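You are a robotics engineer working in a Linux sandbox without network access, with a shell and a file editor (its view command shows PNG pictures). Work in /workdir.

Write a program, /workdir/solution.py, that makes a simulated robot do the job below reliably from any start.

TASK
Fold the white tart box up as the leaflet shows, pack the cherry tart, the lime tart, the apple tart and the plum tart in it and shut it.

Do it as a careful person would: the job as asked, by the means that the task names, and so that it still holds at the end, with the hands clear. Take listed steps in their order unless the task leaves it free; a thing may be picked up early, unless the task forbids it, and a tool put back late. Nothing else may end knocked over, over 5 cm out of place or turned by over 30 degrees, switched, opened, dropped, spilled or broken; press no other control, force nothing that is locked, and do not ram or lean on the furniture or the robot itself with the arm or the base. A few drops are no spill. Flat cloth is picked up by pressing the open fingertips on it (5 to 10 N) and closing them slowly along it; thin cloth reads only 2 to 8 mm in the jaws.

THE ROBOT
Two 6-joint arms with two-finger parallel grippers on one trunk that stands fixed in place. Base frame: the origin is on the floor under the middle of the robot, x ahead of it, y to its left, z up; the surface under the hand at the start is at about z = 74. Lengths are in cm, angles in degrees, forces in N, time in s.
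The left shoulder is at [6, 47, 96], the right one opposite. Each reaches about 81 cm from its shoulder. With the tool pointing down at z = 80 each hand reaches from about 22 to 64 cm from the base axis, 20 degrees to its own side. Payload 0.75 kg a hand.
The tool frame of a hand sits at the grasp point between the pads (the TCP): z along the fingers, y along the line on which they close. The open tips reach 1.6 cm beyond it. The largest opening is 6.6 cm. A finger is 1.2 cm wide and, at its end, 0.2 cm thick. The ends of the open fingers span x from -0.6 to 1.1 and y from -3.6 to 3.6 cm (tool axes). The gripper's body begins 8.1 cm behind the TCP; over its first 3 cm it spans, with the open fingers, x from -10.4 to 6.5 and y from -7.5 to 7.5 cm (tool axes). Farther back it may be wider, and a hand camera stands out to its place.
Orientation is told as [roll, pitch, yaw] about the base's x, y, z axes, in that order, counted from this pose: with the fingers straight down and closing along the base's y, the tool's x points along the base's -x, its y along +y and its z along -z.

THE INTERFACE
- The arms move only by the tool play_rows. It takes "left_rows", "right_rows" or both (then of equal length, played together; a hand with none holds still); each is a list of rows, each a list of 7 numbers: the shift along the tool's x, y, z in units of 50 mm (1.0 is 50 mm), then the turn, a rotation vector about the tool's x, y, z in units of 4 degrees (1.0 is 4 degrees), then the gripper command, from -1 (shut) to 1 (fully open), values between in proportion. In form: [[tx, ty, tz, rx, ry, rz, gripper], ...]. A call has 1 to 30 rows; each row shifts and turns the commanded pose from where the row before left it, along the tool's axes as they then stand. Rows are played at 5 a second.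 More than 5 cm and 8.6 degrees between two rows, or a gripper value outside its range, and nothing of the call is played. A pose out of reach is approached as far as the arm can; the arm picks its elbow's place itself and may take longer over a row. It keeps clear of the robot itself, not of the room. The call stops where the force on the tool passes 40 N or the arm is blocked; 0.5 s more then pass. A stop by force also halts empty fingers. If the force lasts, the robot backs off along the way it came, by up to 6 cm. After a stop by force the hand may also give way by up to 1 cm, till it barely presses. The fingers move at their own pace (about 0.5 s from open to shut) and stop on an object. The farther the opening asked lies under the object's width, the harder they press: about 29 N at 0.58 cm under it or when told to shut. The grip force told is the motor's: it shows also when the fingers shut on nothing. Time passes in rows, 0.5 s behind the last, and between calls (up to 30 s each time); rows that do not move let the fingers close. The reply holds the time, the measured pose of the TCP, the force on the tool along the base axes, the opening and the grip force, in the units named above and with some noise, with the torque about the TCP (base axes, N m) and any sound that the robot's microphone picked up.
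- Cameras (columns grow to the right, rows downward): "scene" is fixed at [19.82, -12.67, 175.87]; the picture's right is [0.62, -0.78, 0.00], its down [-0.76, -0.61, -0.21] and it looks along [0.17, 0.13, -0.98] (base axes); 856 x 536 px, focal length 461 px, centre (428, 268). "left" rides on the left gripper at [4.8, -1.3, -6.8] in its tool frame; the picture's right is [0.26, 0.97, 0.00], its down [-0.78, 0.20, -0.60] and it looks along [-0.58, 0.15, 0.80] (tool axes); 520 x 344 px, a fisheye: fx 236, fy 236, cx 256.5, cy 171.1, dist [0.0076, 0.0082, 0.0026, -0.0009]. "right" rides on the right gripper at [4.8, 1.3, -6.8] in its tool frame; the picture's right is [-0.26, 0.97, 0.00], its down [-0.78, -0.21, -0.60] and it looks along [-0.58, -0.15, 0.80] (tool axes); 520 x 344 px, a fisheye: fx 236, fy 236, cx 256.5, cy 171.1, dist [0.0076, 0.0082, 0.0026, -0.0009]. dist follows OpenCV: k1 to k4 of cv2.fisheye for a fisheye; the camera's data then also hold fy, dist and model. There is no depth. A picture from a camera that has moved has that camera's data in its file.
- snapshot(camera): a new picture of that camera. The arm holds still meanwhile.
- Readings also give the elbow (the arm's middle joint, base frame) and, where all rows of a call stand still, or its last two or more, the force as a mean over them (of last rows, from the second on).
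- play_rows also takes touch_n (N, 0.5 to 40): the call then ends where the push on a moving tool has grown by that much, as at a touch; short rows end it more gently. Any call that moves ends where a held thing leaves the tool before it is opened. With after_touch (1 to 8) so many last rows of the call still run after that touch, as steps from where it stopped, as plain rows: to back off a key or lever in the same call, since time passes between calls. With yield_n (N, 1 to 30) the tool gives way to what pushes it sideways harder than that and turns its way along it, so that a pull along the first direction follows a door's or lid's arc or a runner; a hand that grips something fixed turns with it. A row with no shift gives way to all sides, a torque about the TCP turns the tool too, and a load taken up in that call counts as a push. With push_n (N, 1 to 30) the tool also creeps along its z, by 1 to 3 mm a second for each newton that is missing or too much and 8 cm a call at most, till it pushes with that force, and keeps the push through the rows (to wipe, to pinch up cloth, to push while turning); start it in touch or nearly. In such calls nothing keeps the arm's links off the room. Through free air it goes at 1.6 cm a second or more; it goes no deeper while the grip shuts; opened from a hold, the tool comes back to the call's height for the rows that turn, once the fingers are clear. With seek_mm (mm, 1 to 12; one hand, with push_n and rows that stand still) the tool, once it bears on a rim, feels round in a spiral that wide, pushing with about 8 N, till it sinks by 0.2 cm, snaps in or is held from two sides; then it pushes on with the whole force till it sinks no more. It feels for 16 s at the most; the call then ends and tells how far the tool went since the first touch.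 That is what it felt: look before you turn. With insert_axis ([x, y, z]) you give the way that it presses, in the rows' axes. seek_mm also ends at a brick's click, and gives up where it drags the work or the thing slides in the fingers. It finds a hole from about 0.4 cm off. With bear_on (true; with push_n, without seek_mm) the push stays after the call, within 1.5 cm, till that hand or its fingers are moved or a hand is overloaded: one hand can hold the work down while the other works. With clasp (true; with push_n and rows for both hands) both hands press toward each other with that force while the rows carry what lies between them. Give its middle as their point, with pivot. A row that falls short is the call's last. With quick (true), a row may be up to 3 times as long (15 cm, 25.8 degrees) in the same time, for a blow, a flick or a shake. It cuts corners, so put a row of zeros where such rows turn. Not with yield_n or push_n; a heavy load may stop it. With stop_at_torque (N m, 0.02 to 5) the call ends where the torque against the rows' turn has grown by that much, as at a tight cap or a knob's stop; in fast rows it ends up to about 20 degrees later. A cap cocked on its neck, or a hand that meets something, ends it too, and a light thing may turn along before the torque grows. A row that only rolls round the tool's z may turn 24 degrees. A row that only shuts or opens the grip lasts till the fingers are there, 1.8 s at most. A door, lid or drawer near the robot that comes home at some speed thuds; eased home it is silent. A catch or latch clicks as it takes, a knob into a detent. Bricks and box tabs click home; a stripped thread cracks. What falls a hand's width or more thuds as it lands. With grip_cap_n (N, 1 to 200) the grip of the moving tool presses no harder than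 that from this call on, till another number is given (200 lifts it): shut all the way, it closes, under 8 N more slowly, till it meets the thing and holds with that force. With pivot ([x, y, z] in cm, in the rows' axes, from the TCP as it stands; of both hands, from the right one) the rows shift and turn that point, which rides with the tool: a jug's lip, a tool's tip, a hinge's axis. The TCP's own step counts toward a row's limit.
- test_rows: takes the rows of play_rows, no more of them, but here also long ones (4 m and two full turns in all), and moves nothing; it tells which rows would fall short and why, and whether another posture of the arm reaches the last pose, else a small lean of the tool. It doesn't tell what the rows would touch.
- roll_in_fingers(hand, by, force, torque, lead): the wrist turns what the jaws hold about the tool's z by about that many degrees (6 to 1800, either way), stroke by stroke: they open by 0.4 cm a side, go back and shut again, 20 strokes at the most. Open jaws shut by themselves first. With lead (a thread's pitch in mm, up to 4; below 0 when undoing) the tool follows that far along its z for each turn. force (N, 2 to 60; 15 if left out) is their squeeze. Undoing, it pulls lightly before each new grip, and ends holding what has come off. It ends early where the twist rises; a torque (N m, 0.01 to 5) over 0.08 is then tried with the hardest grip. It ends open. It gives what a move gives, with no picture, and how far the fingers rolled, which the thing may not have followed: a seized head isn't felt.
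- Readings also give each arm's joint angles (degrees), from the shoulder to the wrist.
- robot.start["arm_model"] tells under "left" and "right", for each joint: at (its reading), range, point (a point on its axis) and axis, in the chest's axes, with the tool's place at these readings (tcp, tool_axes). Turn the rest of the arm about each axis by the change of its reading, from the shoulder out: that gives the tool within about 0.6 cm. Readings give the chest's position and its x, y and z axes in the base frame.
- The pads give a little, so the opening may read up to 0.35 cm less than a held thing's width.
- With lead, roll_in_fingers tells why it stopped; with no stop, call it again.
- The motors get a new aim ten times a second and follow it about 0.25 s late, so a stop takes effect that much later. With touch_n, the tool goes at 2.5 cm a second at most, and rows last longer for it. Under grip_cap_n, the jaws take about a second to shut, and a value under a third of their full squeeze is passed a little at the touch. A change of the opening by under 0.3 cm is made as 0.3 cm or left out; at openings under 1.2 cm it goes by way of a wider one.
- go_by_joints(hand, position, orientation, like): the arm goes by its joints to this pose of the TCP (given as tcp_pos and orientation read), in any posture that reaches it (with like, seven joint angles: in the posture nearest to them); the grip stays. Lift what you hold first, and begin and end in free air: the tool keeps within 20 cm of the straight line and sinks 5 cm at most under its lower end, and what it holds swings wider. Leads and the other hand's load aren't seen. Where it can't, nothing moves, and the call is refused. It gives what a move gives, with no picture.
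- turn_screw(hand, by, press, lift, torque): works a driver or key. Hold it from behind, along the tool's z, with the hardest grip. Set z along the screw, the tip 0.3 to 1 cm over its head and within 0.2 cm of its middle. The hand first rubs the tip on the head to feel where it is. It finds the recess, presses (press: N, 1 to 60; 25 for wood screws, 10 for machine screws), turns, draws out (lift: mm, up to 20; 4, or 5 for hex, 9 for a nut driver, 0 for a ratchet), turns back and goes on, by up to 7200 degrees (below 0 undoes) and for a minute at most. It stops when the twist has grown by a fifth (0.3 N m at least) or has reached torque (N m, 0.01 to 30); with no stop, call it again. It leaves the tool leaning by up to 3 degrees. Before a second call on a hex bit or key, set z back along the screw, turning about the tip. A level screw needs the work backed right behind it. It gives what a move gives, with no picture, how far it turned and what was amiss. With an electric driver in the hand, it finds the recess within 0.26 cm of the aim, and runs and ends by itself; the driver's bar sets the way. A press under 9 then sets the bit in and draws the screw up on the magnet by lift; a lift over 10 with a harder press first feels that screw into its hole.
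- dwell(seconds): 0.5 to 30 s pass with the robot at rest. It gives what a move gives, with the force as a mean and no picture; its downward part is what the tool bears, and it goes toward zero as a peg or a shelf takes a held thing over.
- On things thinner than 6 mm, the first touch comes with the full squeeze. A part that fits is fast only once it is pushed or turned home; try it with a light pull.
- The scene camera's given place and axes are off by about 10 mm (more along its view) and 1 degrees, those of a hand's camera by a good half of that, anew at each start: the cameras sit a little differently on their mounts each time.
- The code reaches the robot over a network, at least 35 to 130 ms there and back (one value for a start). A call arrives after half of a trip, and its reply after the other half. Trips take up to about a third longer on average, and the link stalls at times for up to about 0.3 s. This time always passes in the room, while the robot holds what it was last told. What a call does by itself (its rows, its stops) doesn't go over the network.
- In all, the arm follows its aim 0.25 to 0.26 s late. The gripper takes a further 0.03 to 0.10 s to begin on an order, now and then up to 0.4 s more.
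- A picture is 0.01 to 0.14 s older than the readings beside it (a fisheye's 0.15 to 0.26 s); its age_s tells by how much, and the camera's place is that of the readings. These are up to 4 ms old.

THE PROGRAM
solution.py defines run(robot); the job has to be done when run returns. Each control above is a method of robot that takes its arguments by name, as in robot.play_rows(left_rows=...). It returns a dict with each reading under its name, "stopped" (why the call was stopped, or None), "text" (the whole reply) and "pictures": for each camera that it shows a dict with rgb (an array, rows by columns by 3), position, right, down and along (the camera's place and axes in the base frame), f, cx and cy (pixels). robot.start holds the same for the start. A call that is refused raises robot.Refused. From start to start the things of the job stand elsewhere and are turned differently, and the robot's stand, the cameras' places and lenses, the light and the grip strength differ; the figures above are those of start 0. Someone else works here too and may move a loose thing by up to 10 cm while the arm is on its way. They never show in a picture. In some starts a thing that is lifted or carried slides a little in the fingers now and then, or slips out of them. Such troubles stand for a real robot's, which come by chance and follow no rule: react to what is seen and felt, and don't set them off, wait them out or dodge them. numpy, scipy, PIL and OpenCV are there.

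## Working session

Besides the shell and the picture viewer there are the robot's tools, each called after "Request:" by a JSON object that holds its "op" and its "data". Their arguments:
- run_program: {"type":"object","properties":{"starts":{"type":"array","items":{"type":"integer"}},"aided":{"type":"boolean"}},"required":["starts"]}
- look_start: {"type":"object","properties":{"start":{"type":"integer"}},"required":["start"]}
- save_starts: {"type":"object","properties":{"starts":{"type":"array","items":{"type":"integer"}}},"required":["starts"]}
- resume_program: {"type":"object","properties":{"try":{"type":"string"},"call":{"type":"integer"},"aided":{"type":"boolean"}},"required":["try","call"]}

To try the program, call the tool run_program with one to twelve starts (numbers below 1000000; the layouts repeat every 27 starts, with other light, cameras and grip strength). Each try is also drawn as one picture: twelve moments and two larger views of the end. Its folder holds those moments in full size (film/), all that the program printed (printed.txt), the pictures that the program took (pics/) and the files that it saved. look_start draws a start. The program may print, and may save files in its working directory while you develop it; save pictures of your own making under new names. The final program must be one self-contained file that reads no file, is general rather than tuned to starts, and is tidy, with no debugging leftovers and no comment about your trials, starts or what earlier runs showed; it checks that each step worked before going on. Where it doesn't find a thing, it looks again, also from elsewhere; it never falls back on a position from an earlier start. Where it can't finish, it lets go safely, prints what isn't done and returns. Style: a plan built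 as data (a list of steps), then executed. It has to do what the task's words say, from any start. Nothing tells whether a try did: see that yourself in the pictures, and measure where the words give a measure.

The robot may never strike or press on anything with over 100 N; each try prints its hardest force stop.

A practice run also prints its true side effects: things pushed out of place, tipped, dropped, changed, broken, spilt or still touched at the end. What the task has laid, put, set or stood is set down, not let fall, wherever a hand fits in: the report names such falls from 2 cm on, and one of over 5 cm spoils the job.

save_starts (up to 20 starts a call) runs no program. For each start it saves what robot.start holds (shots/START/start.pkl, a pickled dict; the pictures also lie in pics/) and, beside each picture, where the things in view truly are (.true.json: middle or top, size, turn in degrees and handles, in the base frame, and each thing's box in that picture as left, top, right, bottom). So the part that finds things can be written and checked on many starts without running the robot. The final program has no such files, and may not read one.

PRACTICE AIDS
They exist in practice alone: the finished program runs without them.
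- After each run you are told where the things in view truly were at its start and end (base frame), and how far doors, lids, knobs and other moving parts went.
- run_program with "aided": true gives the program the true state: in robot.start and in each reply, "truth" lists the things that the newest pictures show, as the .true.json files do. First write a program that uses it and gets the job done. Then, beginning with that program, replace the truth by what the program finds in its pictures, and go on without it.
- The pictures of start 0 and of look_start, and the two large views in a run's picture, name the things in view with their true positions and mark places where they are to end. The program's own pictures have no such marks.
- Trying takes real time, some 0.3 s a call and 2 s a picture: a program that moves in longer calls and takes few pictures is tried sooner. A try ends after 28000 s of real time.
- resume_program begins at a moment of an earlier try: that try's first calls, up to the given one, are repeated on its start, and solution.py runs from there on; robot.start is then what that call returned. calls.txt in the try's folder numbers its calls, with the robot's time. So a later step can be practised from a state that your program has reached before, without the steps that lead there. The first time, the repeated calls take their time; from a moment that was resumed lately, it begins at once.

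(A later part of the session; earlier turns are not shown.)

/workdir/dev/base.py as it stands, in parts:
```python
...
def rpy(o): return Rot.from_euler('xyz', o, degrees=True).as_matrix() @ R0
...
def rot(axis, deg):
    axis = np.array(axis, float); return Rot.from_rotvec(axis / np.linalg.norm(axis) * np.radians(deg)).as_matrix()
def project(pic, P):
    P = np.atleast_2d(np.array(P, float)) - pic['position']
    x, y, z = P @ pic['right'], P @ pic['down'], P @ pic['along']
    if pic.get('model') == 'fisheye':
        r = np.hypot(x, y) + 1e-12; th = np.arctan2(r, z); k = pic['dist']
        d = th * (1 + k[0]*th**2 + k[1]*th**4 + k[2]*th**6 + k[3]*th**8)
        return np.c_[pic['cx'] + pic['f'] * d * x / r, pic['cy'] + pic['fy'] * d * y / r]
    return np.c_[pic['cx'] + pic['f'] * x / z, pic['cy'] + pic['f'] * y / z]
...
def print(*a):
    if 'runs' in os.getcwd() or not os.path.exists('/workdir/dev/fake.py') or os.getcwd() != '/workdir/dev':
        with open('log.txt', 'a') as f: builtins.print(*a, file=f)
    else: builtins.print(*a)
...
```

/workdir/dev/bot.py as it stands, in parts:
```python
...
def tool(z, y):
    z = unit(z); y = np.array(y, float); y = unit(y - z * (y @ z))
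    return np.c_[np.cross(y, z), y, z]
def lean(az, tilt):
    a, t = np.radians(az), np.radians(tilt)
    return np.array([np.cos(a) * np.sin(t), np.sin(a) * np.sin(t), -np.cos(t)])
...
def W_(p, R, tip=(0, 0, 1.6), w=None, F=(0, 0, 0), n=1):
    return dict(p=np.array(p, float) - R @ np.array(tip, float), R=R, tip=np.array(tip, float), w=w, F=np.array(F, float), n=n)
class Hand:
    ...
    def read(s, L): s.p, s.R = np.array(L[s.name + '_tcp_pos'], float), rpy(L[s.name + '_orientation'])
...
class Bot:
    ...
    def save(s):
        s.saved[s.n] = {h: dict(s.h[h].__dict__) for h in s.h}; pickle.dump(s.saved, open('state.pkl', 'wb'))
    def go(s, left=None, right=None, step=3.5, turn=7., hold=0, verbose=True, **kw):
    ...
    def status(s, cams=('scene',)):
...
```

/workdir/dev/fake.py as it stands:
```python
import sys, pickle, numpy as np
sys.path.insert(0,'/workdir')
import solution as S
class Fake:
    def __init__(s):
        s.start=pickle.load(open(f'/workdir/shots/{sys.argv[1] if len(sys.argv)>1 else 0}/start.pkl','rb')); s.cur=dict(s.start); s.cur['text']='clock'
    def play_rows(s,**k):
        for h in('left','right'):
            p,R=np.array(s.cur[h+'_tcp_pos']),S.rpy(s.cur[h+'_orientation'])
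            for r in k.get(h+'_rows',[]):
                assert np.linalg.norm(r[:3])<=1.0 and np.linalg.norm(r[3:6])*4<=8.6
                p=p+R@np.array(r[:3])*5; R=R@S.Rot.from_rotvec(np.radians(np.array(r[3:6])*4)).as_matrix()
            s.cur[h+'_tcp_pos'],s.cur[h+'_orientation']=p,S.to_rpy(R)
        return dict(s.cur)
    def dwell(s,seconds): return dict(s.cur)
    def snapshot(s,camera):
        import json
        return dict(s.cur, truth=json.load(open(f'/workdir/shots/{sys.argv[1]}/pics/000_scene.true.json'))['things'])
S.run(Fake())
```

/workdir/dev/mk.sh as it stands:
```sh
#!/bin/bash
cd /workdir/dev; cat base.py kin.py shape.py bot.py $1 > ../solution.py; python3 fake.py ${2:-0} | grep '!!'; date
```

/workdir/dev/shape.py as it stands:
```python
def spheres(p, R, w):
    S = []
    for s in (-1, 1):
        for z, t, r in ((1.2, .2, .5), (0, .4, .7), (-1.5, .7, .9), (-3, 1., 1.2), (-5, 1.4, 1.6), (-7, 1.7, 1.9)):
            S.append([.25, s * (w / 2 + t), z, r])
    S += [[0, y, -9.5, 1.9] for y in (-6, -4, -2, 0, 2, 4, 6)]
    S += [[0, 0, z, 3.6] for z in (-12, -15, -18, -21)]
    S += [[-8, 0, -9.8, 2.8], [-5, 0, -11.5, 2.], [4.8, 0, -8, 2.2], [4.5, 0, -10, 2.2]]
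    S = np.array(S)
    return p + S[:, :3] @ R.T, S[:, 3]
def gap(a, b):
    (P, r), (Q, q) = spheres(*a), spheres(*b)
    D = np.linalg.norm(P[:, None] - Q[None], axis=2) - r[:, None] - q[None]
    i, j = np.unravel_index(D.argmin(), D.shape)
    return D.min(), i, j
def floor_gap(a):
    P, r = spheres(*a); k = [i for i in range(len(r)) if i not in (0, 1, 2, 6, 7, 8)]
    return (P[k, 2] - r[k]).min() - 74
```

Request:
{"op": "run_program", "data": {"starts": [13,40,67], "aided": true}}

```text
start 13: the program ran to its end; ended at 24 s after 15 calls; force stops 0; side effects: none; picture: runs/021_start13/film.png
truly, at the start (base frame, cm): white tart box middle [38.8, 4.7, 74.1], turned 166.0 degrees; cherry tart middle [36.0, 32.2, 74.9], turned -83.0 degrees; white tart box inside top [38.8, 4.6, 74.3], turned 166.0 degrees; lime tart middle [40.4, -31.6, 74.9], turned 25.0 degrees; apple tart middle [67.8, 19.0, 74.9], turned 132.0 degrees; plum tart middle [50.7, -27.3, 74.9], turned 105.0 degrees; white tart box right front ear middle [31.1, 17.8, 74.1], turned to -0.0 degrees (shut 90.0, open 0.0); white tart box right side middle [28.4, 7.4, 74.1], turned to -0.0 degrees (shut 90.0, open 0.0); white tart box front wall middle [41.5, 15.1, 74.1], turned to -0.0 degrees (shut 90.0, open 0.0); white tart box wall top middle [42.2, 17.9, 74.1], turned to -0.0 degrees (shut 90.0, open 0.0); white tart box inner wall middle [42.9, 20.7, 74.1], turned to -0.0 degrees (shut 90.0, open 0.0); white tart box right back ear middle [25.8, -3.0, 74.1], turned to 0.0 degrees (shut 90.0, open 0.0); white tart box lid middle [33.6, -15.6, 74.1], turned to 0.0 degrees (shut 90.0, open 0.0); white tart box back wall middle [36.2, -5.7, 74.1], turned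 to -0.0 degrees (shut 90.0, open 0.0); white tart box left front ear middle [51.8, 12.5, 74.1], turned to -0.0 degrees (shut 90.0, open 0.0); white tart box right lid wing middle [24.2, -13.5, 74.1], turned to 0.0 degrees (shut 90.0, open 0.0)
truly, at the end (base frame, cm): white tart box middle [37.5, 4.3, 74.1], turned 165.0 degrees; cherry tart middle [36.0, 32.2, 74.9], turned -83.0 degrees; white tart box inside top [37.5, 4.1, 74.3], turned 165.0 degrees; lime tart middle [40.4, -31.6, 74.9], turned 25.0 degrees; apple tart middle [67.8, 19.0, 74.9], turned 132.0 degrees; plum tart middle [50.7, -27.3, 74.9], turned 105.0 degrees; white tart box left back ear middle [45.0, -8.8, 74.2], turned to 0.2 degrees (shut 90.0, open 0.0); white tart box left side middle [47.9, 1.5, 74.2], turned to 0.3 degrees (shut 90.0, open 0.0); white tart box back wall middle [34.7, -6.1, 74.2], turned to 0.0 degrees (shut 90.0, open 0.0); white tart box left lid wing middle [41.2, -18.8, 74.2], turned to 0.0 degrees (shut 90.0, open 0.0); white tart box left front ear middle [50.7, 11.8, 74.2], turned to 0.1 degrees (shut 90.0, open 0.0); white tart box lid middle [32.0, -15.9, 74.2], turned to -0.0 degrees (shut 90.0, open 0.0); white tart box front wall middle [40.3, 14.6, 74.2], turned to 0.1 degrees (shut 90.0, open 0.0); white tart box right back ear middle [24.4, -3.2, 74.2], turned to 0.1 degrees (shut 90.0, open 0.0); white tart box wall top middle [41.1, 17.4, 74.2], turned to -0.0 degrees (shut 90.0, open 0.0); white tart box right side middle [27.2, 7.1, 74.2], turned to 0.1 degrees (shut 90.0, open 0.0)
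truly, parts that move: white tart box right front ear turns from 90 (shut) to 0 (open) degrees: -0 at the start, -0 to -0 on the way, -0 at the end; white tart box right side turns from 90 (shut) to 0 (open) degrees: -0 at the start, -0 to 0.1 on the way, 0.1 at the end; white tart box front wall turns from 90 (shut) to 0 (open) degrees: -0 at the start, -0 to 0.1 on the way, 0.1 at the end; white tart box wall top turns from 90 (shut) to 0 (open) degrees: -0 at the start, -0 to -0 on the way, -0 at the end; white tart box inner wall turns from 90 (shut) to 0 (open) degrees: -0 at the start, -0 to -0 on the way, -0 at the end; white tart box right back ear turns from 90 (shut) to 0 (open) degrees: 0 at the start, 0 to 0.1 on the way, 0.1 at the end; white tart box lid turns from 90 (shut) to 0 (open) degrees: 0 at the start, -0.1 to 0 on the way, -0 at the end; white tart box back wall turns from 90 (shut) to 0 (open) degrees: -0 at the start, -0 to 0.2 on the way, 0 at the end

start 40: the program ran to its end; ended at 25 s after 15 calls; force stops 0; side effects: none; picture: runs/021_start40/film.png
truly, at the start (base frame, cm): white tart box middle [38.8, 4.7, 74.1], turned 166.0 degrees; cherry tart middle [36.0, 32.2, 74.9], turned -83.0 degrees; white tart box inside top [38.8, 4.6, 74.3], turned 166.0 degrees; lime tart middle [40.4, -31.6, 74.9], turned 25.0 degrees; apple tart middle [67.8, 19.0, 74.9], turned 132.0 degrees; plum tart middle [50.7, -27.3, 74.9], turned 105.0 degrees; white tart box wall top middle [42.2, 17.9, 74.1], turned to -0.0 degrees (shut 90.0, open 0.0); white tart box front wall middle [41.5, 15.1, 74.1], turned to -0.0 degrees (shut 90.0, open 0.0); white tart box inner wall middle [42.9, 20.7, 74.1], turned to -0.0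 degrees (shut 90.0, open 0.0); white tart box right front ear middle [31.1, 17.8, 74.1], turned to -0.0 degrees (shut 90.0, open 0.0); white tart box right side middle [28.4, 7.4, 74.1], turned to -0.0 degrees (shut 90.0, open 0.0); white tart box left front ear middle [51.8, 12.5, 74.1], turned to -0.0 degrees (shut 90.0, open 0.0); white tart box lid middle [33.6, -15.6, 74.1], turned to 0.0 degrees (shut 90.0, open 0.0); white tart box right lid wing middle [24.2, -13.5, 74.1], turned to 0.0 degrees (shut 90.0, open 0.0); white tart box back wall middle [36.2, -5.7, 74.1], turned to -0.0 degrees (shut 90.0, open 0.0); white tart box left side middle [49.2, 2.1, 74.1], turned to -0.0 degrees (shut 90.0, open 0.0)
truly, at the end (base frame, cm): white tart box middle [37.4, 4.1, 74.1], turned 165.0 degrees; cherry tart middle [36.0, 32.2, 74.9], turned -83.0 degrees; white tart box inside top [37.3, 4.0, 74.3], turned 165.0 degrees; lime tart middle [40.4, -31.6, 74.9], turned 25.0 degrees; apple tart middle [67.8, 19.0, 74.9], turned 132.0 degrees; plum tart middle [50.7, -27.3, 74.9], turned 105.0 degrees; white tart box left back ear middle [44.9, -9.0, 74.2], turned to 0.3 degrees (shut 90.0, open 0.0); white tart box left side middle [47.7, 1.3, 74.2], turned to 0.5 degrees (shut 90.0, open 0.0); white tart box back wall middle [34.6, -6.2, 74.2], turned to 0.0 degrees (shut 90.0, open 0.0); white tart box left lid wing middle [41.2, -18.9, 74.2], turned to 0.0 degrees (shut 90.0, open 0.0); white tart box left front ear middle [50.5, 11.7, 74.2], turned to -0.0 degrees (shut 90.0, open 0.0); white tart box lid middle [31.9, -16.1, 74.2], turned to -0.0 degrees (shut 90.0, open 0.0); white tart box front wall middle [40.2, 14.5, 74.2], turned to 0.0 degrees (shut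 90.0, open 0.0); white tart box right back ear middle [24.3, -3.4, 74.2], turned to 0.1 degrees (shut 90.0, open 0.0); white tart box wall top middle [40.9, 17.3, 74.2], turned to -0.0 degrees (shut 90.0, open 0.0); white tart box right side middle [27.0, 6.9, 74.2], turned to 0.2 degrees (shut 90.0, open 0.0)
truly, parts that move: white tart box wall top turns from 90 (shut) to 0 (open) degrees: -0 at the start, -0 to -0 on the way, -0 at the end; white tart box front wall turns from 90 (shut) to 0 (open) degrees: -0 at the start, -0 to 0.1 on the way, 0 at the end; white tart box inner wall turns from 90 (shut) to 0 (open) degrees: -0 at the start, -0 to -0 on the way, -0 at the end; white tart box right front ear turns from 90 (shut) to 0 (open) degrees: -0 at the start, -0 to -0 on the way, -0 at the end; white tart box right side turns from 90 (shut) to 0 (open) degrees: -0 at the start, -0 to 0.2 on the way, 0.2 at the end; white tart box left front ear turns from 90 (shut) to 0 (open) degrees: -0 at the start, -0 to -0 on the way, -0 at the end; white tart box lid turns from 90 (shut) to 0 (open) degrees: 0 at the start, -0.2 to 0 on the way, -0 at the end; white tart box right lid wing turns from 90 (shut) to 0 (open) degrees: 0 at the start, 0 to 0 on the way, 0 at the end

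start 67: the program ran to its end; ended at 24 s after 15 calls; force stops 0; side effects: none; picture: runs/021_start67/film.png
truly, at the start (base frame, cm): white tart box middle [38.8, 4.7, 74.1], turned 166.0 degrees; cherry tart middle [36.0, 32.2, 74.9], turned -83.0 degrees; white tart box inside top [38.8, 4.6, 74.3], turned 166.0 degrees; lime tart middle [40.4, -31.6, 74.9], turned 25.0 degrees; apple tart middle [67.8, 19.0, 74.9], turned 132.0 degrees; plum tart middle [50.7, -27.3, 74.9], turned 105.0 degrees; white tart box lid middle [33.6, -15.6, 74.1], turned to 0.0 degrees (shut 90.0, open 0.0); white tart box right lid wing middle [24.2, -13.5, 74.1], turned to 0.0 degrees (shut 90.0, open 0.0); white tart box back wall middle [36.2, -5.7, 74.1], turned to -0.0 degrees (shut 90.0, open 0.0); white tart box lid flap middle [31.2, -25.0, 74.1], turned to 0.0 degrees (shut 90.0, open 0.0); white tart box left lid wing middle [42.9, -18.3, 74.1], turned to 0.0 degrees (shut 90.0, open 0.0); white tart box right front ear middle [31.1, 17.8, 74.1], turned to -0.0 degrees (shut 90.0, open 0.0); white tart box right back ear middle [25.8, -3.0, 74.1], turned to 0.0 degrees (shut 90.0, open 0.0); white tart box right side middle [28.4, 7.4, 74.1], turned to -0.0 degrees (shut 90.0, open 0.0); white tart box left back ear middle [46.5, -8.3, 74.1], turned to 0.0 degrees (shut 90.0, open 0.0); white tart box front wall middle [41.5, 15.1, 74.1], turned to -0.0 degrees (shut 90.0, open 0.0)
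truly, at the end (base frame, cm): white tart box middle [37.2, 4.4, 74.1], turned 164.0 degrees; cherry tart middle [36.0, 32.2, 74.9], turned -83.0 degrees; white tart box inside top [37.2, 4.3, 74.3], turned 164.0 degrees; lime tart middle [40.4, -31.6, 74.9], turned 25.0 degrees; apple tart middle [67.8, 19.0, 74.9], turned 132.0 degrees; plum tart middle [50.7, -27.3, 74.9], turned 105.0 degrees; white tart box left back ear middle [44.6, -8.8, 74.5], turned to 0.1 degrees (shut 90.0, open 0.0); white tart box left side middle [47.5, 1.5, 74.5], turned to 6.8 degrees (shut 90.0, open 0.0); white tart box back wall middle [34.3, -5.9, 74.2], turned to 0.0 degrees (shut 90.0, open 0.0); white tart box left lid wing middle [40.7, -18.7, 74.2], turned to 0.0 degrees (shut 90.0, open 0.0); white tart box left front ear middle [50.4, 11.9, 74.4], turned to -0.0 degrees (shut 90.0, open 0.0); white tart box lid middle [31.5, -15.7, 74.2], turned to -0.0 degrees (shut 90.0, open 0.0); white tart box front wall middle [40.1, 14.8, 74.2], turned to 0.0 degrees (shut 90.0, open 0.0); white tart box wall top middle [40.9, 17.5, 74.2], turned to -0.0 degrees (shut 90.0, open 0.0); white tart box right back ear middle [24.0, -2.9, 74.2], turned to 0.1 degrees (shut 90.0, open 0.0); white tart box right side middle [26.9, 7.3, 74.2], turned to 0.0 degrees (shut 90.0, open 0.0)
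truly, parts that move: white tart box lid turns from 90 (shut) to 0 (open) degrees: 0 at the start, -0.2 to 0 on the way, -0 at the end; white tart box right lid wing turns from 90 (shut) to 0 (open) degrees: 0 at the start, 0 to 0 on the way, 0 at the end; white tart box back wall turns from 90 (shut) to 0 (open) degrees: -0 at the start, -0 to 0.3 on the way, 0 at the end; white tart box lid flap turns from 90 (shut) to 0 (open) degrees: 0 at the start, 0 to 0 on the way, 0 at the end; white tart box left lid wing turns from 90 (shut) to 0 (open) degrees: 0 at the start, 0 to 0 on the way, 0 at the end; white tart box right front ear turns from 90 (shut) to 0 (open) degrees: -0 at the start, -0 to -0 on the way, -0 at the end; white tart box right back ear turns from 90 (shut) to 0 (open) degrees: 0 at the start, 0 to 0.1 on the way, 0.1 at the end; white tart box right side turns from 90 (shut) to 0 (open) degrees: -0 at the start, -0 to -0 on the way, 0 at the end
```

```bash
cd /workdir; for d in $(ls -d runs/*|tail -3); do echo $d; cat $d/log.txt | grep -v "REACH\|^\[1\]"; done
```

```text
runs/021_start13
variant 7 22
[2] t=6.8 r want [ 9.6 -5.   0.7] got [10.32 -5.27  0.61] drot [-0.8 -1.5  0.6] F [ 1.6  0.9 11.1] T [ 0.27 -0.53  0.21] w 6.59 gf 0.0
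[3] t=8.0 r want [ 9.6  -5.    0.61] got [10.28 -5.28  0.52] drot [-1.1 -1.8  0.9] F [ 7.8 10.9 11.8] T [ 0.04 -0.39  0.27] w 6.59 gf 0.0
[4] t=9.2 r want [ 9.6  -5.    0.52] got [10.29 -5.27  0.43] drot [-0.8 -1.5  1.1] F [ 7.6 11.1 11. ] T [ 0.03 -0.41  0.31] w 6.59 gf 0.0
[5] t=10.3 r want [ 9.6  -5.    0.43] got [10.3  -5.28  0.36] drot [-0.8 -1.2  1. ] F [ 7.3 10.9 12.4] T [ 0.01 -0.28  0.34] w 6.59 gf 0.0
[6] t=11.5 r want [ 9.6 -5.   0.4] got [10.2  -5.45  0.37] drot [-0.8 -0.4 -0.3] F [ 6.2  8.8 12.8] T [-0.01  0.5  -0.06] w 6.55 gf 0.1
[7] t=12.5 r want [ 9.6 -5.   0.4] got [10.22 -5.45  0.34] drot [-0.8 -0.6 -0.2] F [-4.5 -6.6 25.4] T [ 0.02 -0.36 -0.32] w 6.59 gf 0.0
[8] t=18.9 r want [ 9.6 -5.   0.4] got [10.27 -5.45  0.32] drot [-0.9 -0.5  0. ] F [-1.8 -3.2 26.6] T [-0.09  0.02 -0.14] w 6.41 gf 5.2
   [9] TRUTH ([38.8, 4.6, 74.1], 166.0, 0) {}
[10] t=20.8 r want [ 6.39 -5.    0.4 ] got [ 6.23 -5.34 -0.08] drot [ 0.   1.9 -0.3] F [ 4.6  7.1 19.5] T [ 0.07  0.13 -0.03] w 3.92 gf 0.0
   [11] TRUTH ([38.8, 4.6, 74.1], 166.0, 0) {}
[12] t=22.3 r want [ 5.59 -5.    0.4 ] got [ 6.56 -5.74  0.66] drot [-0.3  0.1 -0.4] F [4.5 5.6 6.3] T [0.02 0.07 0.07] w 6.48 gf 0.1
   [13] TRUTH ([38.2, 4.3, 74.1], 165.0, 0) {}
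[14] t=24.4 r want [ 7. -5.  6.] got [ 7.09 -5.29  6.02] drot [-0.2 -0.1  0.1] F [-4.9 -8.6  0.1] T [ 0.03 -0.06 -0.08] w 6.59 gf 0.0
   [15] TRUTH ([37.5, 4.3, 74.1], 165.0, 0) {}
runs/021_start40
variant 12 27
[2] t=6.6 r want [ 9.6 -5.   0.7] got [10.21 -5.29  0.62] drot [-0.3 -1.5 -0. ] F [ 7.6 10.1 13.1] T [ 0.01 -0.4   0.19] w 6.59 gf 0.1
[3] t=7.8 r want [ 9.6  -5.    0.61] got [10.18 -5.32  0.54] drot [-0.4 -1.7  0.6] F [ 5.4  7.5 11.8] T [ 0.12 -0.42  0.31] w 6.59 gf 0.1
[4] t=9.1 r want [ 9.6  -5.    0.52] got [10.15 -5.34  0.45] drot [-0.3 -1.6  0.8] F [ 9.5 11.  11.2] T [ 0.01 -0.44  0.26] w 6.59 gf 0.0
[5] t=10.3 r want [ 9.6  -5.    0.43] got [10.15 -5.32  0.34] drot [-0.2 -1.5  0.5] F [ 9.1 11.9 10.8] T [ 0.01 -0.14  0.36] w 6.59 gf 0.0
[6] t=11.5 r want [ 9.6 -5.   0.4] got [10.07 -5.49  0.35] drot [-0.1 -0.3 -0.6] F [ 6.7  8.6 12.4] T [-0.04  0.52 -0.08] w 6.55 gf 0.1
[7] t=12.5 r want [ 9.6 -5.   0.4] got [10.06 -5.54  0.32] drot [-1.1 -0.4  0.3] F [-3.7 -3.5 31.7] T [-0.2  -0.52 -0.3 ] w 6.55 gf 0.1
[8] t=18.9 r want [ 9.6 -5.   0.4] got [10.18 -5.53  0.34] drot [-1.1 -0.5  0.2] F [-2.9 -4.6 34.1] T [-0.13  0.11 -0.06] w 6.29 gf 9.6
   [9] TRUTH ([38.9, 4.5, 74.1], 165.0, 0) {}
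[10] t=20.8 r want [ 6.45 -5.    0.4 ] got [ 6.36 -5.42  0.07] drot [ 1.   2.8 -0.4] F [ 4.5  5.6 27.8] T [-0.01  0.24 -0.07] w 4.24 gf 0.2
   [11] TRUTH ([38.9, 4.5, 74.1], 165.0, 0) {}
[12] t=22.3 r want [ 5.65 -5.    0.4 ] got [ 6.41 -5.89  0.66] drot [-0.1  0.9 -0.4] F [4.2 5.2 7.8] T [0.03 0.11 0.05] w 6.46 gf 0.0
   [13] TRUTH ([38.1, 4.2, 74.1], 165.0, 0) {'left side': 0.5}
[14] t=24.5 r want [ 7. -5.  6.] got [ 6.93 -5.44  5.94] drot [ 0.   0.  -0.1] F [-5.3 -7.8  0.6] T [ 0.04 -0.06 -0.05] w 6.57 gf 0.1
   [15] TRUTH ([37.4, 4.1, 74.1], 165.0, 0) {'left side': 0.5}
runs/021_start67
variant 18 20
[2] t=6.5 r want [ 9.6 -5.   0.7] got [10.54 -5.1   0.63] drot [-0.7 -1.5  0.5] F [ 6.1  7.9 14.4] T [-0.06 -0.44  0.07] w 6.61 gf 0.2
[3] t=7.7 r want [ 9.6  -5.    0.61] got [10.55 -5.08  0.55] drot [-0.4 -1.4  0.6] F [ 7.6 11.2 13. ] T [ 0.04 -0.39  0.12] w 6.61 gf 0.2
[4] t=8.9 r want [ 9.6  -5.    0.52] got [10.54 -5.11  0.43] drot [-0.7 -1.6  0.7] F [ 7.3  8.7 12.6] T [-0.04 -0.46  0.21] w 6.61 gf 0.0
[5] t=10.0 r want [ 9.6  -5.    0.43] got [10.53 -5.11  0.35] drot [-0.7 -1.3  0.7] F [ 6.8  9.1 12.5] T [-0.03 -0.2   0.23] w 6.61 gf 0.2
[6] t=11.2 r want [ 9.6 -5.   0.4] got [10.52 -5.18  0.37] drot [-0.1 -0.4 -0.4] F [ 6.2  9.2 14.1] T [-0.09  0.52 -0.03] w 6.54 gf 0.0
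[7] t=12.1 r want [ 9.6 -5.   0.4] got [10.51 -5.17  0.34] drot [-0.5 -0.7 -0.4] F [-3.7 -5.4 23.4] T [-0.   -0.11 -0.25] w 6.54 gf 0.1
[8] t=18.5 r want [ 9.6 -5.   0.4] got [10.52 -5.17  0.34] drot [-0.5 -0.5 -0.2] F [-0.5 -3.3 24.1] T [ 0.04  0.33 -0.13] w 5.74 gf 16.3
   [9] TRUTH ([39.0, 4.7, 74.1], 166.0, 0) {}
[10] t=20.3 r want [ 6.73 -5.    0.4 ] got [ 7.42 -5.21  0.07] drot [ 0.1  1.4 -1.2] F [ 4.1  4.9 21.5] T [-0.05  0.12 -0.02] w 3.71 gf 0.2
   [11] TRUTH ([38.8, 4.6, 74.1], 165.0, 0) {'left side': 6.7}
[12] t=21.7 r want [ 5.93 -5.    0.4 ] got [ 7.41 -5.56  0.66] drot [-0.3  0.1 -1.4] F [4.4 2.3 6.6] T [0.01 0.07 0.06] w 6.44 gf 0.0
   [13] TRUTH ([38.0, 4.4, 74.1], 165.0, 0) {'left side': 6.7}
[14] t=23.7 r want [ 7. -5.  6.] got [ 7.23 -5.05  5.97] drot [ 0.1 -0.   0.2] F [-5.6 -7.8  0.6] T [ 0.   -0.04 -0.04] w 6.61 gf 0.0
   [15] TRUTH ([37.2, 4.4, 74.1], 164.0, 0) {'left side': 6.8}
```

```bash
cd /workdir/dev; cat > e17.py <<'E'
def run(robot):
    b = Bot(robot, ('021_start67', 15)); h = 'right'
    P, N = 12, 20
    c = np.array([37.2, 4.4, 74.]); B = rot([0,0,1], -16); b.frame = (c, B)
    W = lambda u, v, z=0: b.frame[0] + b.frame[1] @ np.array([u, v, z])
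    def R(phi): return b.frame[1] @ rot([0, 1, 0], -phi) @ tool(lean(90, 12), [-1, 0, 0])
    def L(u, z, phi, w, wt=0, F=0, n=1, v=-5): return W_(W(u, v, z), R(phi), [-.5, wt / 2, 1.6], w, [0, 0, -F], n)
    def st():
        T = b.status(('right',)); t = T['white tart box']; b.frame = (np.r_[t['centre'][:2], 74.], rot([0, 0, 1], t['yaw'] + 180))
    phi = -3.5
    b.go(right=[L(10.7, 3, phi, 6.6), L(10.7, .8, phi, 6.6, n=3), L(10.7, .4, phi, 6.6, F=N, n=3)], hold=1)
    r = b.go(right=[L(10.7, .4, phi, 4., F=N, n=1)], hold=1, grip_cap_n=P); b.status((h,))
    w = r[h + '_width']
    for a in (15, 25, 35, 45):
        b.go(right=[L(10.7 - w / 2, .4, phi + a, 4., w, F=N)], turn=7, hold=0); b.status((h,))
    b.go(right=[L(10.7 - w / 2, .4, phi + a, 6.6, 6.6, F=8, n=3)], hold=1); st()
    b.go(right=[L(7, 6, a, 6.6, 6.6, n=3), L(7, 7, 0, 6.6, 6.6)], hold=1); st()
    robot.dwell(seconds=10); b.n += 1; st()
E
./mk.sh e17.py 13 2>&1 | tail -3
```

```text
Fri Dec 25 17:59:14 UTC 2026
```

Request:
{"op": "resume_program", "data": {"try": "021_start67", "call": 15, "aided": true}}

```text
start 67: the program ran to its end; ended at 53 s after 17 calls; force stops 0; side effects: none; picture: runs/022_start67/film.png
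truly, at the start (base frame, cm): white tart box middle [38.8, 4.7, 74.1], turned 166.0 degrees; cherry tart middle [36.0, 32.2, 74.9], turned -83.0 degrees; white tart box inside top [38.8, 4.6, 74.3], turned 166.0 degrees; lime tart middle [40.4, -31.6, 74.9], turned 25.0 degrees; apple tart middle [67.8, 19.0, 74.9], turned 132.0 degrees; plum tart middle [50.7, -27.3, 74.9], turned 105.0 degrees; white tart box lid middle [33.6, -15.6, 74.1], turned to 0.0 degrees (shut 90.0, open 0.0); white tart box right lid wing middle [24.2, -13.5, 74.1], turned to 0.0 degrees (shut 90.0, open 0.0); white tart box back wall middle [36.2, -5.7, 74.1], turned to -0.0 degrees (shut 90.0, open 0.0); white tart box lid flap middle [31.2, -25.0, 74.1], turned to 0.0 degrees (shut 90.0, open 0.0); white tart box left lid wing middle [42.9, -18.3, 74.1], turned to 0.0 degrees (shut 90.0, open 0.0); white tart box right front ear middle [31.1, 17.8, 74.1], turned to -0.0 degrees (shut 90.0, open 0.0); white tart box right back ear middle [25.8, -3.0, 74.1], turned to 0.0 degrees (shut 90.0, open 0.0); white tart box right side middle [28.4, 7.4, 74.1], turned to -0.0 degrees (shut 90.0, open 0.0); white tart box left back ear middle [46.5, -8.3, 74.1], turned to 0.0 degrees (shut 90.0, open 0.0); white tart box front wall middle [41.5, 15.1, 74.1], turned to -0.0 degrees (shut 90.0, open 0.0)
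truly, at the end (base frame, cm): white tart box middle [37.4, 4.0, 74.1], turned 163.0 degrees; cherry tart middle [36.0, 32.2, 74.9], turned -83.0 degrees; white tart box inside top [37.4, 3.9, 74.3], turned 163.0 degrees; lime tart middle [40.4, -31.6, 74.9], turned 25.0 degrees; apple tart middle [67.8, 19.0, 74.9], turned 132.0 degrees; plum tart middle [50.7, -27.3, 74.9], turned 105.0 degrees; white tart box left side middle [47.5, 0.9, 75.0], turned to 19.9 degrees (shut 90.0, open 0.0); white tart box left back ear middle [44.4, -9.3, 75.0], turned to 0.1 degrees (shut 90.0, open 0.0); white tart box back wall middle [34.3, -6.3, 74.1], turned to 0.0 degrees (shut 90.0, open 0.0); white tart box left front ear middle [50.7, 11.2, 75.0], turned to -0.0 degrees (shut 90.0, open 0.0); white tart box left lid wing middle [40.5, -19.1, 74.2], turned to 0.0 degrees (shut 90.0, open 0.0); white tart box lid middle [31.3, -16.0, 74.1], turned to -0.0 degrees (shut 90.0, open 0.0); white tart box front wall middle [40.6, 14.3, 74.2], turned to 0.2 degrees (shut 90.0, open 0.0); white tart box wall top middle [41.4, 17.0, 74.2], turned to -0.0 degrees (shut 90.0, open 0.0); white tart box right side middle [27.2, 7.1, 74.2], turned to 0.1 degrees (shut 90.0, open 0.0); white tart box right back ear middle [24.1, -3.1, 74.2], turned to 0.1 degrees (shut 90.0, open 0.0)
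truly, parts that move: white tart box lid turns from 90 (shut) to 0 (open) degrees: 0 at the start, -0.3 to 0 on the way, -0 at the end; white tart box right lid wing turns from 90 (shut) to 0 (open) degrees: 0 at the start, 0 to 0 on the way, 0 at the end; white tart box back wall turns from 90 (shut) to 0 (open) degrees: -0 at the start, -0 to 0.3 on the way, 0 at the end; white tart box lid flap turns from 90 (shut) to 0 (open) degrees: 0 at the start, 0 to 0 on the way, 0 at the end; white tart box left lid wing turns from 90 (shut) to 0 (open) degrees: 0 at the start, 0 to 0 on the way, 0 at the end; white tart box right front ear turns from 90 (shut) to 0 (open) degrees: -0 at the start, -0 to -0 on the way, -0 at the end; white tart box right back ear turns from 90 (shut) to 0 (open) degrees: 0 at the start, 0 to 0.1 on the way, 0.1 at the end; white tart box right side turns from 90 (shut) to 0 (open) degrees: -0 at the start, -0 to 0.1 on the way, 0.1 at the end
```

```bash
cd /workdir; for d in $(ls -d runs/*|tail -1); do echo $d; cat $d/log.txt | grep -v "REACH\|^\[1\]"; done
```

```text
runs/022_start67
[16] t=26.0 r want [10.7 -5.   0.4] got [10.78 -5.13  0.33] drot [-0.8 -0.1  0.9] F [-6.4 -7.5 26.7] T [-0.02 -0.61 -0.17] w 6.51 gf 0.1
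[17] t=31.7 r want [10.7 -5.   0.4] got [11.05 -5.11  0.32] drot [-0.8 -0.2  0.8] F [-2.9 -4.1 26.6] T [0.03 0.26 0.05] w 5.6 gf 10.2
   [18] TRUTH ([37.8, 4.2, 74.1], 164.0, 0) {'left side': 6.7}
[19] t=33.5 r want [ 7.9 -5.   0.4] got [ 8.25 -5.15  0.47] drot [-0.6  0.3  0.5] F [ 2.5  5.9 21.5] T [-0.21  0.75 -0.01] w 5.53 gf 10.3
   [20] TRUTH ([37.9, 4.3, 74.1], 164.0, 0) {'left side': 22.8}
[21] t=35.1 r want [ 7.9 -5.   0.4] got [ 8.57 -5.12  0.42] drot [ 0.2  0.2 -0.2] F [ 4.9  4.8 15.4] T [0.16 0.28 0.01] w 4.87 gf 10.5
   [22] TRUTH ([37.8, 4.2, 74.1], 164.0, 0) {'left side': 31.1}
[23] t=36.6 r want [ 7.9 -5.   0.4] got [ 8.69 -5.13  0.42] drot [ 0.6  0.7 -1. ] F [ 5.7  9.6 17.2] T [-0.12  0.36 -0.05] w 4.79 gf 10.7
   [24] TRUTH ([37.8, 4.2, 74.1], 164.0, 0) {'left side': 39.9}
[25] t=37.6 r want [ 7.9 -5.   0.4] got [ 8.75 -5.01  0.48] drot [ 0.7  1.3 -1.7] F [ 3.7  1.6 24.4] T [-0.02  0.46 -0.01] w 4.76 gf 9.7
   [26] TRUTH ([37.8, 4.2, 74.1], 164.0, 0) {'left side': 48.8}
[27] t=39.1 r want [ 7.9 -5.   0.4] got [ 8.92 -5.05  0.7 ] drot [ 0.2 -0.  -1.2] F [3.9 4.  6.5] T [0.15 0.05 0.04] w 6.4 gf 0.1
   [28] TRUTH ([37.8, 4.2, 74.1], 164.0, 0) {'left side': 19.9}
[29] t=41.9 r want [ 7. -5.  7.] got [ 7.24 -5.08  6.96] drot [-0.  -0.1  0.1] F [-4.9 -7.6  0.4] T [-0.02 -0.06 -0.06] w 6.58 gf 0.0
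   [30] TRUTH ([37.4, 4.0, 74.1], 163.0, 0) {'left side': 19.9}
   [32] TRUTH ([37.4, 4.0, 74.1], 163.0, 0) {'left side': 19.9}
```

```bash
cd /workdir/dev; cat > e18.py <<'E'
def run(robot):
    b = Bot(robot, ('022_start67', 30)); h = 'right'
    P, N = 12, 18
    c = np.array([37.4, 4.0, 74.]); B = rot([0,0,1], -17); b.frame = (c, B)
    W = lambda u, v, z=0: b.frame[0] + b.frame[1] @ np.array([u, v, z])
    def R(phi): return b.frame[1] @ rot([0, 1, 0], -phi) @ tool(lean(90, 12), [-1, 0, 0])
    def L(u, z, phi, w, wt=0, F=0, n=1, v=-4): return W_(W(u, v, z), R(phi), [-.5, wt / 2, 1.6], w, [0, 0, -F], n)
    def st():
        T = b.status(('right',)); t = T['white tart box']; b.frame = (np.r_[t['centre'][:2], 74.], rot([0, 0, 1], t['yaw'] + 180))
        return T['white tart box left side']['now']
    phi = -2; th = 20
    for k in range(3):
        b.go(right=[L(10.5, 6, phi, 6.6), L(10.5, .8, phi, 6.6, n=3), L(10.5, .4, phi, 6.6, F=N, n=3)], hold=1)
        w = 5.15 * np.cos(np.radians(th))
        r = b.go(right=[L(8.3, .4, phi, 0., w, F=N, n=4)], hold=1, grip_cap_n=P); b.status((h,))
        w = r[h + '_width']
        if w < 1: break
        b.go(right=[L(8.3, .4, phi + 47, 0., w, F=N)], turn=7, hold=0); st()
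        b.go(right=[L(7.6, .6, phi + 47, 6.6, 6.6, F=2, n=3)], hold=1)
        b.go(right=[L(7, 6, 30, 6.6, 6.6, n=3), L(7, 7, 0, 6.6, 6.6)], hold=1); th = st()
    for a in (0, 20, 35, 48):
        b.go(right=[L(8.15, 1., 0, 0, n=2)], hold=1)
        b.go(right=[L(8.15 - np.sin(np.radians(a)), .2 + np.cos(np.radians(a)), a, 0, n=2)], hold=1); st()
        b.go(right=[L(8.15, 1., a, 6.6, n=2), L(8.15, 1., 0, 6.6, n=2)], hold=1); st()
E
./mk.sh e18.py 13 2>&1 | tail -3
```

```text
           ~^^^^^^^^^^^^^^^^^^^^^^^^^^^^
KeyError: 'white tart box left side'
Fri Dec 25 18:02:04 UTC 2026
```

Request:
{"op": "resume_program", "data": {"try": "022_start67", "call": 30, "aided": true}}

```text
start 67: the program ran to its end; ended at 92 s after 44 calls; force stops 0; side effects: none; picture: runs/023_start67/film.png
truly, at the start (base frame, cm): white tart box middle [38.8, 4.7, 74.1], turned 166.0 degrees; cherry tart middle [36.0, 32.2, 74.9], turned -83.0 degrees; white tart box inside top [38.8, 4.6, 74.3], turned 166.0 degrees; lime tart middle [40.4, -31.6, 74.9], turned 25.0 degrees; apple tart middle [67.8, 19.0, 74.9], turned 132.0 degrees; plum tart middle [50.7, -27.3, 74.9], turned 105.0 degrees; white tart box lid middle [33.6, -15.6, 74.1], turned to 0.0 degrees (shut 90.0, open 0.0); white tart box right lid wing middle [24.2, -13.5, 74.1], turned to 0.0 degrees (shut 90.0, open 0.0); white tart box back wall middle [36.2, -5.7, 74.1], turned to -0.0 degrees (shut 90.0, open 0.0); white tart box lid flap middle [31.2, -25.0, 74.1], turned to 0.0 degrees (shut 90.0, open 0.0); white tart box left lid wing middle [42.9, -18.3, 74.1], turned to 0.0 degrees (shut 90.0, open 0.0); white tart box right front ear middle [31.1, 17.8, 74.1], turned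 to -0.0 degrees (shut 90.0, open 0.0); white tart box right back ear middle [25.8, -3.0, 74.1], turned to 0.0 degrees (shut 90.0, open 0.0); white tart box right side middle [28.4, 7.4, 74.1], turned to -0.0 degrees (shut 90.0, open 0.0); white tart box left back ear middle [46.5, -8.3, 74.1], turned to 0.0 degrees (shut 90.0, open 0.0); white tart box front wall middle [41.5, 15.1, 74.1], turned to -0.0 degrees (shut 90.0, open 0.0)
truly, at the end (base frame, cm): white tart box middle [30.7, 4.2, 74.1], turned 172.0 degrees; cherry tart middle [36.0, 32.2, 74.9], turned -83.0 degrees; white tart box inside top [30.6, 4.0, 74.3], turned 172.0 degrees; lime tart middle [40.4, -31.6, 74.9], turned 25.0 degrees; apple tart middle [67.8, 19.0, 74.9], turned 132.0 degrees; plum tart middle [50.7, -27.3, 74.9], turned 105.0 degrees; white tart box left side middle [39.5, 2.9, 76.6], turned to 71.4 degrees (shut 90.0, open 0.0); white tart box left back ear middle [38.0, -7.7, 76.6], turned to -0.1 degrees (shut 90.0, open 0.0); white tart box back wall middle [29.1, -6.4, 74.1], turned to -0.0 degrees (shut 90.0, open 0.0); white tart box left front ear middle [41.1, 13.5, 76.6], turned to -0.6 degrees (shut 90.0, open 0.0); white tart box left lid wing middle [37.1, -18.3, 74.2], turned to 0.1 degrees (shut 90.0, open 0.0); white tart box front wall middle [32.2, 14.8, 74.2], turned to 0.1 degrees (shut 90.0, open 0.0); white tart box lid middle [27.6, -16.5, 74.1], turned to 0.0 degrees (shut 90.0, open 0.0); white tart box wall top middle [32.6, 17.6, 74.2], turned to 0.0 degrees (shut 90.0, open 0.0); white tart box right side middle [20.1, 5.7, 74.2], turned to 0.3 degrees (shut 90.0, open 0.0); white tart box right back ear middle [18.5, -4.8, 74.2], turned to 0.1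 degrees (shut 90.0, open 0.0)
truly, parts that move: white tart box lid turns from 90 (shut) to 0 (open) degrees: 0 at the start, -0.4 to 0 on the way, 0 at the end; white tart box right lid wing turns from 90 (shut) to 0 (open) degrees: 0 at the start, 0 to 0 on the way, 0 at the end; white tart box back wall turns from 90 (shut) to 0 (open) degrees: -0 at the start, -0.6 to 0.4 on the way, -0 at the end; white tart box lid flap turns from 90 (shut) to 0 (open) degrees: 0 at the start, 0 to 0 on the way, 0 at the end; white tart box left lid wing turns from 90 (shut) to 0 (open) degrees: 0 at the start, 0 to 0.1 on the way, 0.1 at the end; white tart box right front ear turns from 90 (shut) to 0 (open) degrees: -0 at the start, -0 to -0 on the way, -0 at the end; white tart box right back ear turns from 90 (shut) to 0 (open) degrees: 0 at the start, 0 to 0.1 on the way, 0.1 at the end; white tart box right side turns from 90 (shut) to 0 (open) degrees: -0 at the start, -0 to 0.3 on the way, 0.3 at the end
```

```bash
cd /workdir; for d in $(ls -d runs/*|tail -1); do echo $d; cat $d/log.txt | grep -v "REACH\|^\[1\]"; done
```

```text
runs/023_start67
[31] t=44.3 r want [10.5 -4.   0.4] got [10.59 -4.11  0.34] drot [-0.4  0.4  0.2] F [-1.5 -2.7 27.4] T [-0.26  0.99  0.06] w 6.61 gf 0.4
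[32] t=45.9 r want [ 8.3 -4.   0.4] got [ 7.73 -4.05  0.42] drot [-0.9  0.5  1. ] F [-6.6 -8.1 27.6] T [-0.31  1.   -0.15] w 5.53 gf 10.9
   [33] TRUTH ([37.5, 4.0, 74.1], 163.0, 0) {'left side': 20.0, 'back wall': 0.4}
[34] t=47.9 r want [ 8.3 -4.   0.4] got [ 8.03 -3.66  0.45] drot [ 1.6  1.7 -1.4] F [-0.8  1.1 24.2] T [ 0.31  0.42 -0.26] w 4.38 gf 11.0
   [35] TRUTH ([37.5, 4.0, 74.1], 163.0, 0) {'left side': 65.2}
[36] t=49.3 r want [ 7.6 -4.   0.6] got [ 8.16 -3.85  0.79] drot [ 0.1  0.  -0.3] F [2.3 5.8 0.3] T [0.07 0.08 0.01] w 6.51 gf 0.0
[37] t=51.7 r want [ 7. -4.  7.] got [ 7.39 -4.06  6.94] drot [-0.1  0.   0.2] F [-4.5 -7.8  0.6] T [ 0.01 -0.05 -0.07] w 6.58 gf 0.0
   [38] TRUTH ([37.1, 3.9, 74.1], 163.0, 0) {'left side': 30.0}
[39] t=53.9 r want [10.5 -4.   0.4] got [10.78 -4.11  0.34] drot [-0.4  0.6  0.1] F [-0.1 -0.3 26.3] T [-0.28  1.01  0.05] w 6.61 gf 0.2
[40] t=55.5 r want [ 8.3 -4.   0.4] got [ 7.78 -4.05  0.44] drot [-0.9  0.8  1.1] F [-6.6 -6.7 29.9] T [-0.31  0.94  0.02] w 4.9 gf 11.5
   [41] TRUTH ([37.2, 3.9, 74.1], 163.0, 0) {'left side': 30.2, 'back wall': 0.4, 'front wall': 0.4, 'lid': -0.4}
[42] t=57.5 r want [ 8.3 -4.   0.4] got [ 8.02 -3.71  0.43] drot [ 1.4  1.8 -1.1] F [-0.7  1.7 24.9] T [ 0.25  0.33 -0.1 ] w 3.74 gf 10.9
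   [43] TRUTH ([37.2, 3.9, 74.1], 163.0, 0) {'left side': 79.2, 'front wall': 0.4}
[44] t=58.9 r want [ 7.6 -4.   0.6] got [ 8.   -4.06  0.8 ] drot [-0.4 -0.  -0.5] F [0.9 0.9 1.1] T [0.11 0.05 0.  ] w 6.54 gf 0.1
[45] t=61.2 r want [ 7. -4.  7.] got [ 7.3  -3.99  6.92] drot [0.  0.1 0.4] F [-4.6 -8.2  1.1] T [ 0.01 -0.08 -0.07] w 6.61 gf 0.0
   [46] TRUTH ([36.8, 3.7, 74.1], 163.0, 0) {'left side': 37.4}
[47] t=63.5 r want [10.5 -4.   0.4] got [10.64 -4.14  0.35] drot [-0.4  0.5  0.3] F [-1.3 -2.2 26.4] T [-0.24  0.98  0.11] w 6.61 gf 0.0
[48] t=65.2 r want [ 8.3 -4.   0.4] got [ 7.52 -4.05  0.44] drot [-1.   0.8  1.5] F [-3.7 -0.8 28.8] T [-0.33  0.66  0.  ] w 4.13 gf 7.9
   [49] TRUTH ([36.9, 3.8, 74.1], 163.0, 0) {'left side': 45.2, 'back wall': 0.4, 'front wall': 0.5, 'lid': -0.4}
[50] t=67.4 r want [ 8.3 -4.   0.4] got [ 6.8  -3.78 -0.48] drot [0.2 2.3 0.6] F [-2.   3.7 18.7] T [ 0.08  0.01 -0.05] w 0.32 gf 8.0
   [51] TRUTH ([37.1, 3.7, 74.1], 163.0, 0) {'left side': 130.7, 'front wall': 0.4}
[52] t=68.8 r want [ 7.6 -4.   0.6] got [ 7.89 -3.78  0.84] drot [-0.   0.1 -0.1] F [-0.8 -1.2  0.9] T [-0.    0.15 -0.02] w 6.58 gf 0.1
[53] t=71.2 r want [ 7. -4.  7.] got [ 7.29 -4.02  6.94] drot [ 0.  -0.2  0.1] F [-5.1 -9.   0.4] T [ 0.05 -0.07 -0.06] w 6.61 gf 0.0
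   [54] TRUTH ([36.9, 3.6, 74.1], 163.0, 0) {'left side': 66.2, 'front wall': 0.4}
[55] t=72.4 r want [ 8.15 -4.    1.  ] got [ 8.31 -4.04  0.88] drot [-0.   0.2  0.2] F [-1.1 -2.9  1.3] T [ 0.06 -0.06  0.  ] w 4.17 gf 0.0
[56] t=73.6 r want [ 8.15 -4.    1.2 ] got [ 8.23 -4.13  0.78] drot [-0.3  0.5  0.3] F [ 3.7  7.1 -0.6] T [-0.05  0.04  0.01] w 1.23 gf 1.2
   [57] TRUTH ([36.4, 3.6, 74.1], 164.0, 0) {'left side': 77.1}
[58] t=75.2 r want [ 8.15 -4.    1.  ] got [ 8.38 -4.09  0.56] drot [-0.   0.3  0.3] F [ 3.1  5.3 -2. ] T [-0.01 -0.04 -0.04] w 6.61 gf 0.0
   [59] TRUTH ([36.5, 3.6, 74.1], 165.0, 0) {'left side': 66.3}
[60] t=76.4 r want [ 8.15 -4.    1.  ] got [ 8.38 -3.88  1.05] drot [-0.1  0.1  0.2] F [-1.8 -3.9  1. ] T [-0.02  0.1   0.  ] w 4.17 gf 0.0
[61] t=78.2 r want [ 7.81 -4.    1.14] got [ 8.05 -4.05  0.82] drot [-0.5  0.1  0. ] F [ 2.3  7.  -0.9] T [-0.11  0.1  -0.04] w 0.21 gf 22.8
   [62] TRUTH ([36.2, 3.4, 74.2], 167.0, 0) {'left side': 108.1}
[63] t=80.0 r want [ 8.15 -4.    1.  ] got [ 8.52 -4.07  0.97] drot [-0.  -0.2  0.1] F [-4.6 -8.1  3.2] T [ 0.04 -0.05 -0.05] w 6.61 gf 0.0
   [64] TRUTH ([34.7, 3.8, 74.1], 167.0, 0) {'left side': 66.2}
[65] t=81.2 r want [ 8.15 -4.    1.  ] got [ 8.45 -4.16  0.53] drot [-0.2  0.1  0.3] F [ 4.5  8.9 -3.1] T [-0.02  0.09  0.07] w 4.06 gf 0.1
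[66] t=83.0 r want [ 7.58 -4.    1.02] got [ 7.83 -3.93  1.1 ] drot [-0.  -0.2  0.1] F [0.6 0.4 2.5] T [0.13 0.12 0.07] w 0.21 gf 23.0
   [67] TRUTH ([34.2, 3.8, 74.3], 169.0, 1) {'left side': 121.7}
[68] t=85.2 r want [ 8.15 -4.    1.  ] got [ 8.63 -4.09  0.97] drot [ 0.1 -0.2  0.2] F [-3.9 -6.6  2.3] T [-0.   -0.05 -0.02] w 6.61 gf 0.0
   [69] TRUTH ([32.8, 4.1, 74.1], 169.0, 0) {'left side': 66.3}
[70] t=86.5 r want [ 8.15 -4.    1.  ] got [ 8.56 -4.16  0.53] drot [-0.3  0.2  0. ] F [ 2.7  6.2 -3.4] T [-0.01  0.05  0.01] w 4.06 gf 0.1
[71] t=89.3 r want [ 7.41 -4.    0.87] got [ 7.8  -3.92  1.03] drot [ 0.1 -0.2 -0.2] F [-0.4  0.1  2.5] T [ 0.17  0.17 -0.02] w 0.24 gf 12.4
   [72] TRUTH ([32.4, 4.0, 74.2], 170.0, 0) {'left side': 133.5, 'back wall': -0.6, 'left front ear': -0.6, 'front wall': 0.4}
   !!FLOOR 73 right -0.5545584161204857
[73] t=92.0 r want [ 8.15 -4.    1.  ] got [ 8.51 -4.11  1.03] drot [ 0.1 -0.2 -0.1] F [-3.7 -5.6  1.8] T [ 0.02 -0.03 -0.04] w 6.61 gf 0.2
   [74] TRUTH ([30.7, 4.2, 74.1], 172.0, 0) {'left side': 71.4, 'left front ear': -0.6}
```

```bash
cd /workdir/dev; cat > tipcal.py <<'E'
exec(open('base.py').read())
import glob
from PIL import Image
# average all start pictures of each hand camera after warping to a common tool-frame view (plane y=+-3.3)
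out=[]
for h in ('left','right'):
  for sy in (-1,1):
    acc=[]
    for s in range(27):
        st=pickle.load(open(f'/workdir/shots/{s}/start.pkl','rb')); pic=st['pictures'][h]
        p,R=np.array(st[h+'_tcp_pos']),rpy(st[h+'_orientation'])
        if s<2 and sy==1: print(h,R.T@(pic['position']-p),R.T@pic['right'],R.T@pic['along'],pic['f'],pic['cx'],pic['cy'],pic['rgb'].shape)
        X,Z=np.meshgrid(np.linspace(-4,4,400),np.linspace(-5,3,400))
        P=np.c_[X.ravel(),np.full(X.size,sy*3.3),Z.ravel()]@R.T+p
        uv=project(pic,P).astype(np.float32).reshape(400,400,2)
        im=cv2.remap(pic['rgb'],uv[...,0],uv[...,1],cv2.INTER_LINEAR).astype(float)
        acc.append(im)
    a=np.clip((np.median(acc,0)/255)**.5*255,0,255).astype(np.uint8).copy()
    for k in range(-4,5):
        cv2.line(a,(200+50*k,0),(200+50*k,399),(255,0,0) if k==0 else (0,160,255),1); cv2.line(a,(0,250+50*k),(399,250+50*k),(255,0,0) if k==0 else (0,160,255),1)
    out.append(a)
Image.fromarray(np.hstack(out)).save('/tmp/m.png')
E
python3 tipcal.py
```

```text
left [ 4.74 -1.32 -6.75] [0.26 0.97 0.  ] [-0.58  0.15  0.8 ] 236.0 256.5 171.1 (344, 520, 3)
left [ 4.66 -1.25 -6.74] [ 0.26  0.97 -0.  ] [-0.58  0.15  0.8 ] 236.0 256.5 171.1 (344, 520, 3)
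right [ 4.66  1.22 -6.68] [-0.26  0.97  0.  ] [-0.58 -0.15  0.8 ] 236.0 256.5 171.1 (344, 520, 3)
right [ 4.66  1.35 -6.65] [-0.26  0.97  0.  ] [-0.57 -0.15  0.8 ] 236.0 256.5 171.1 (344, 520, 3)
```

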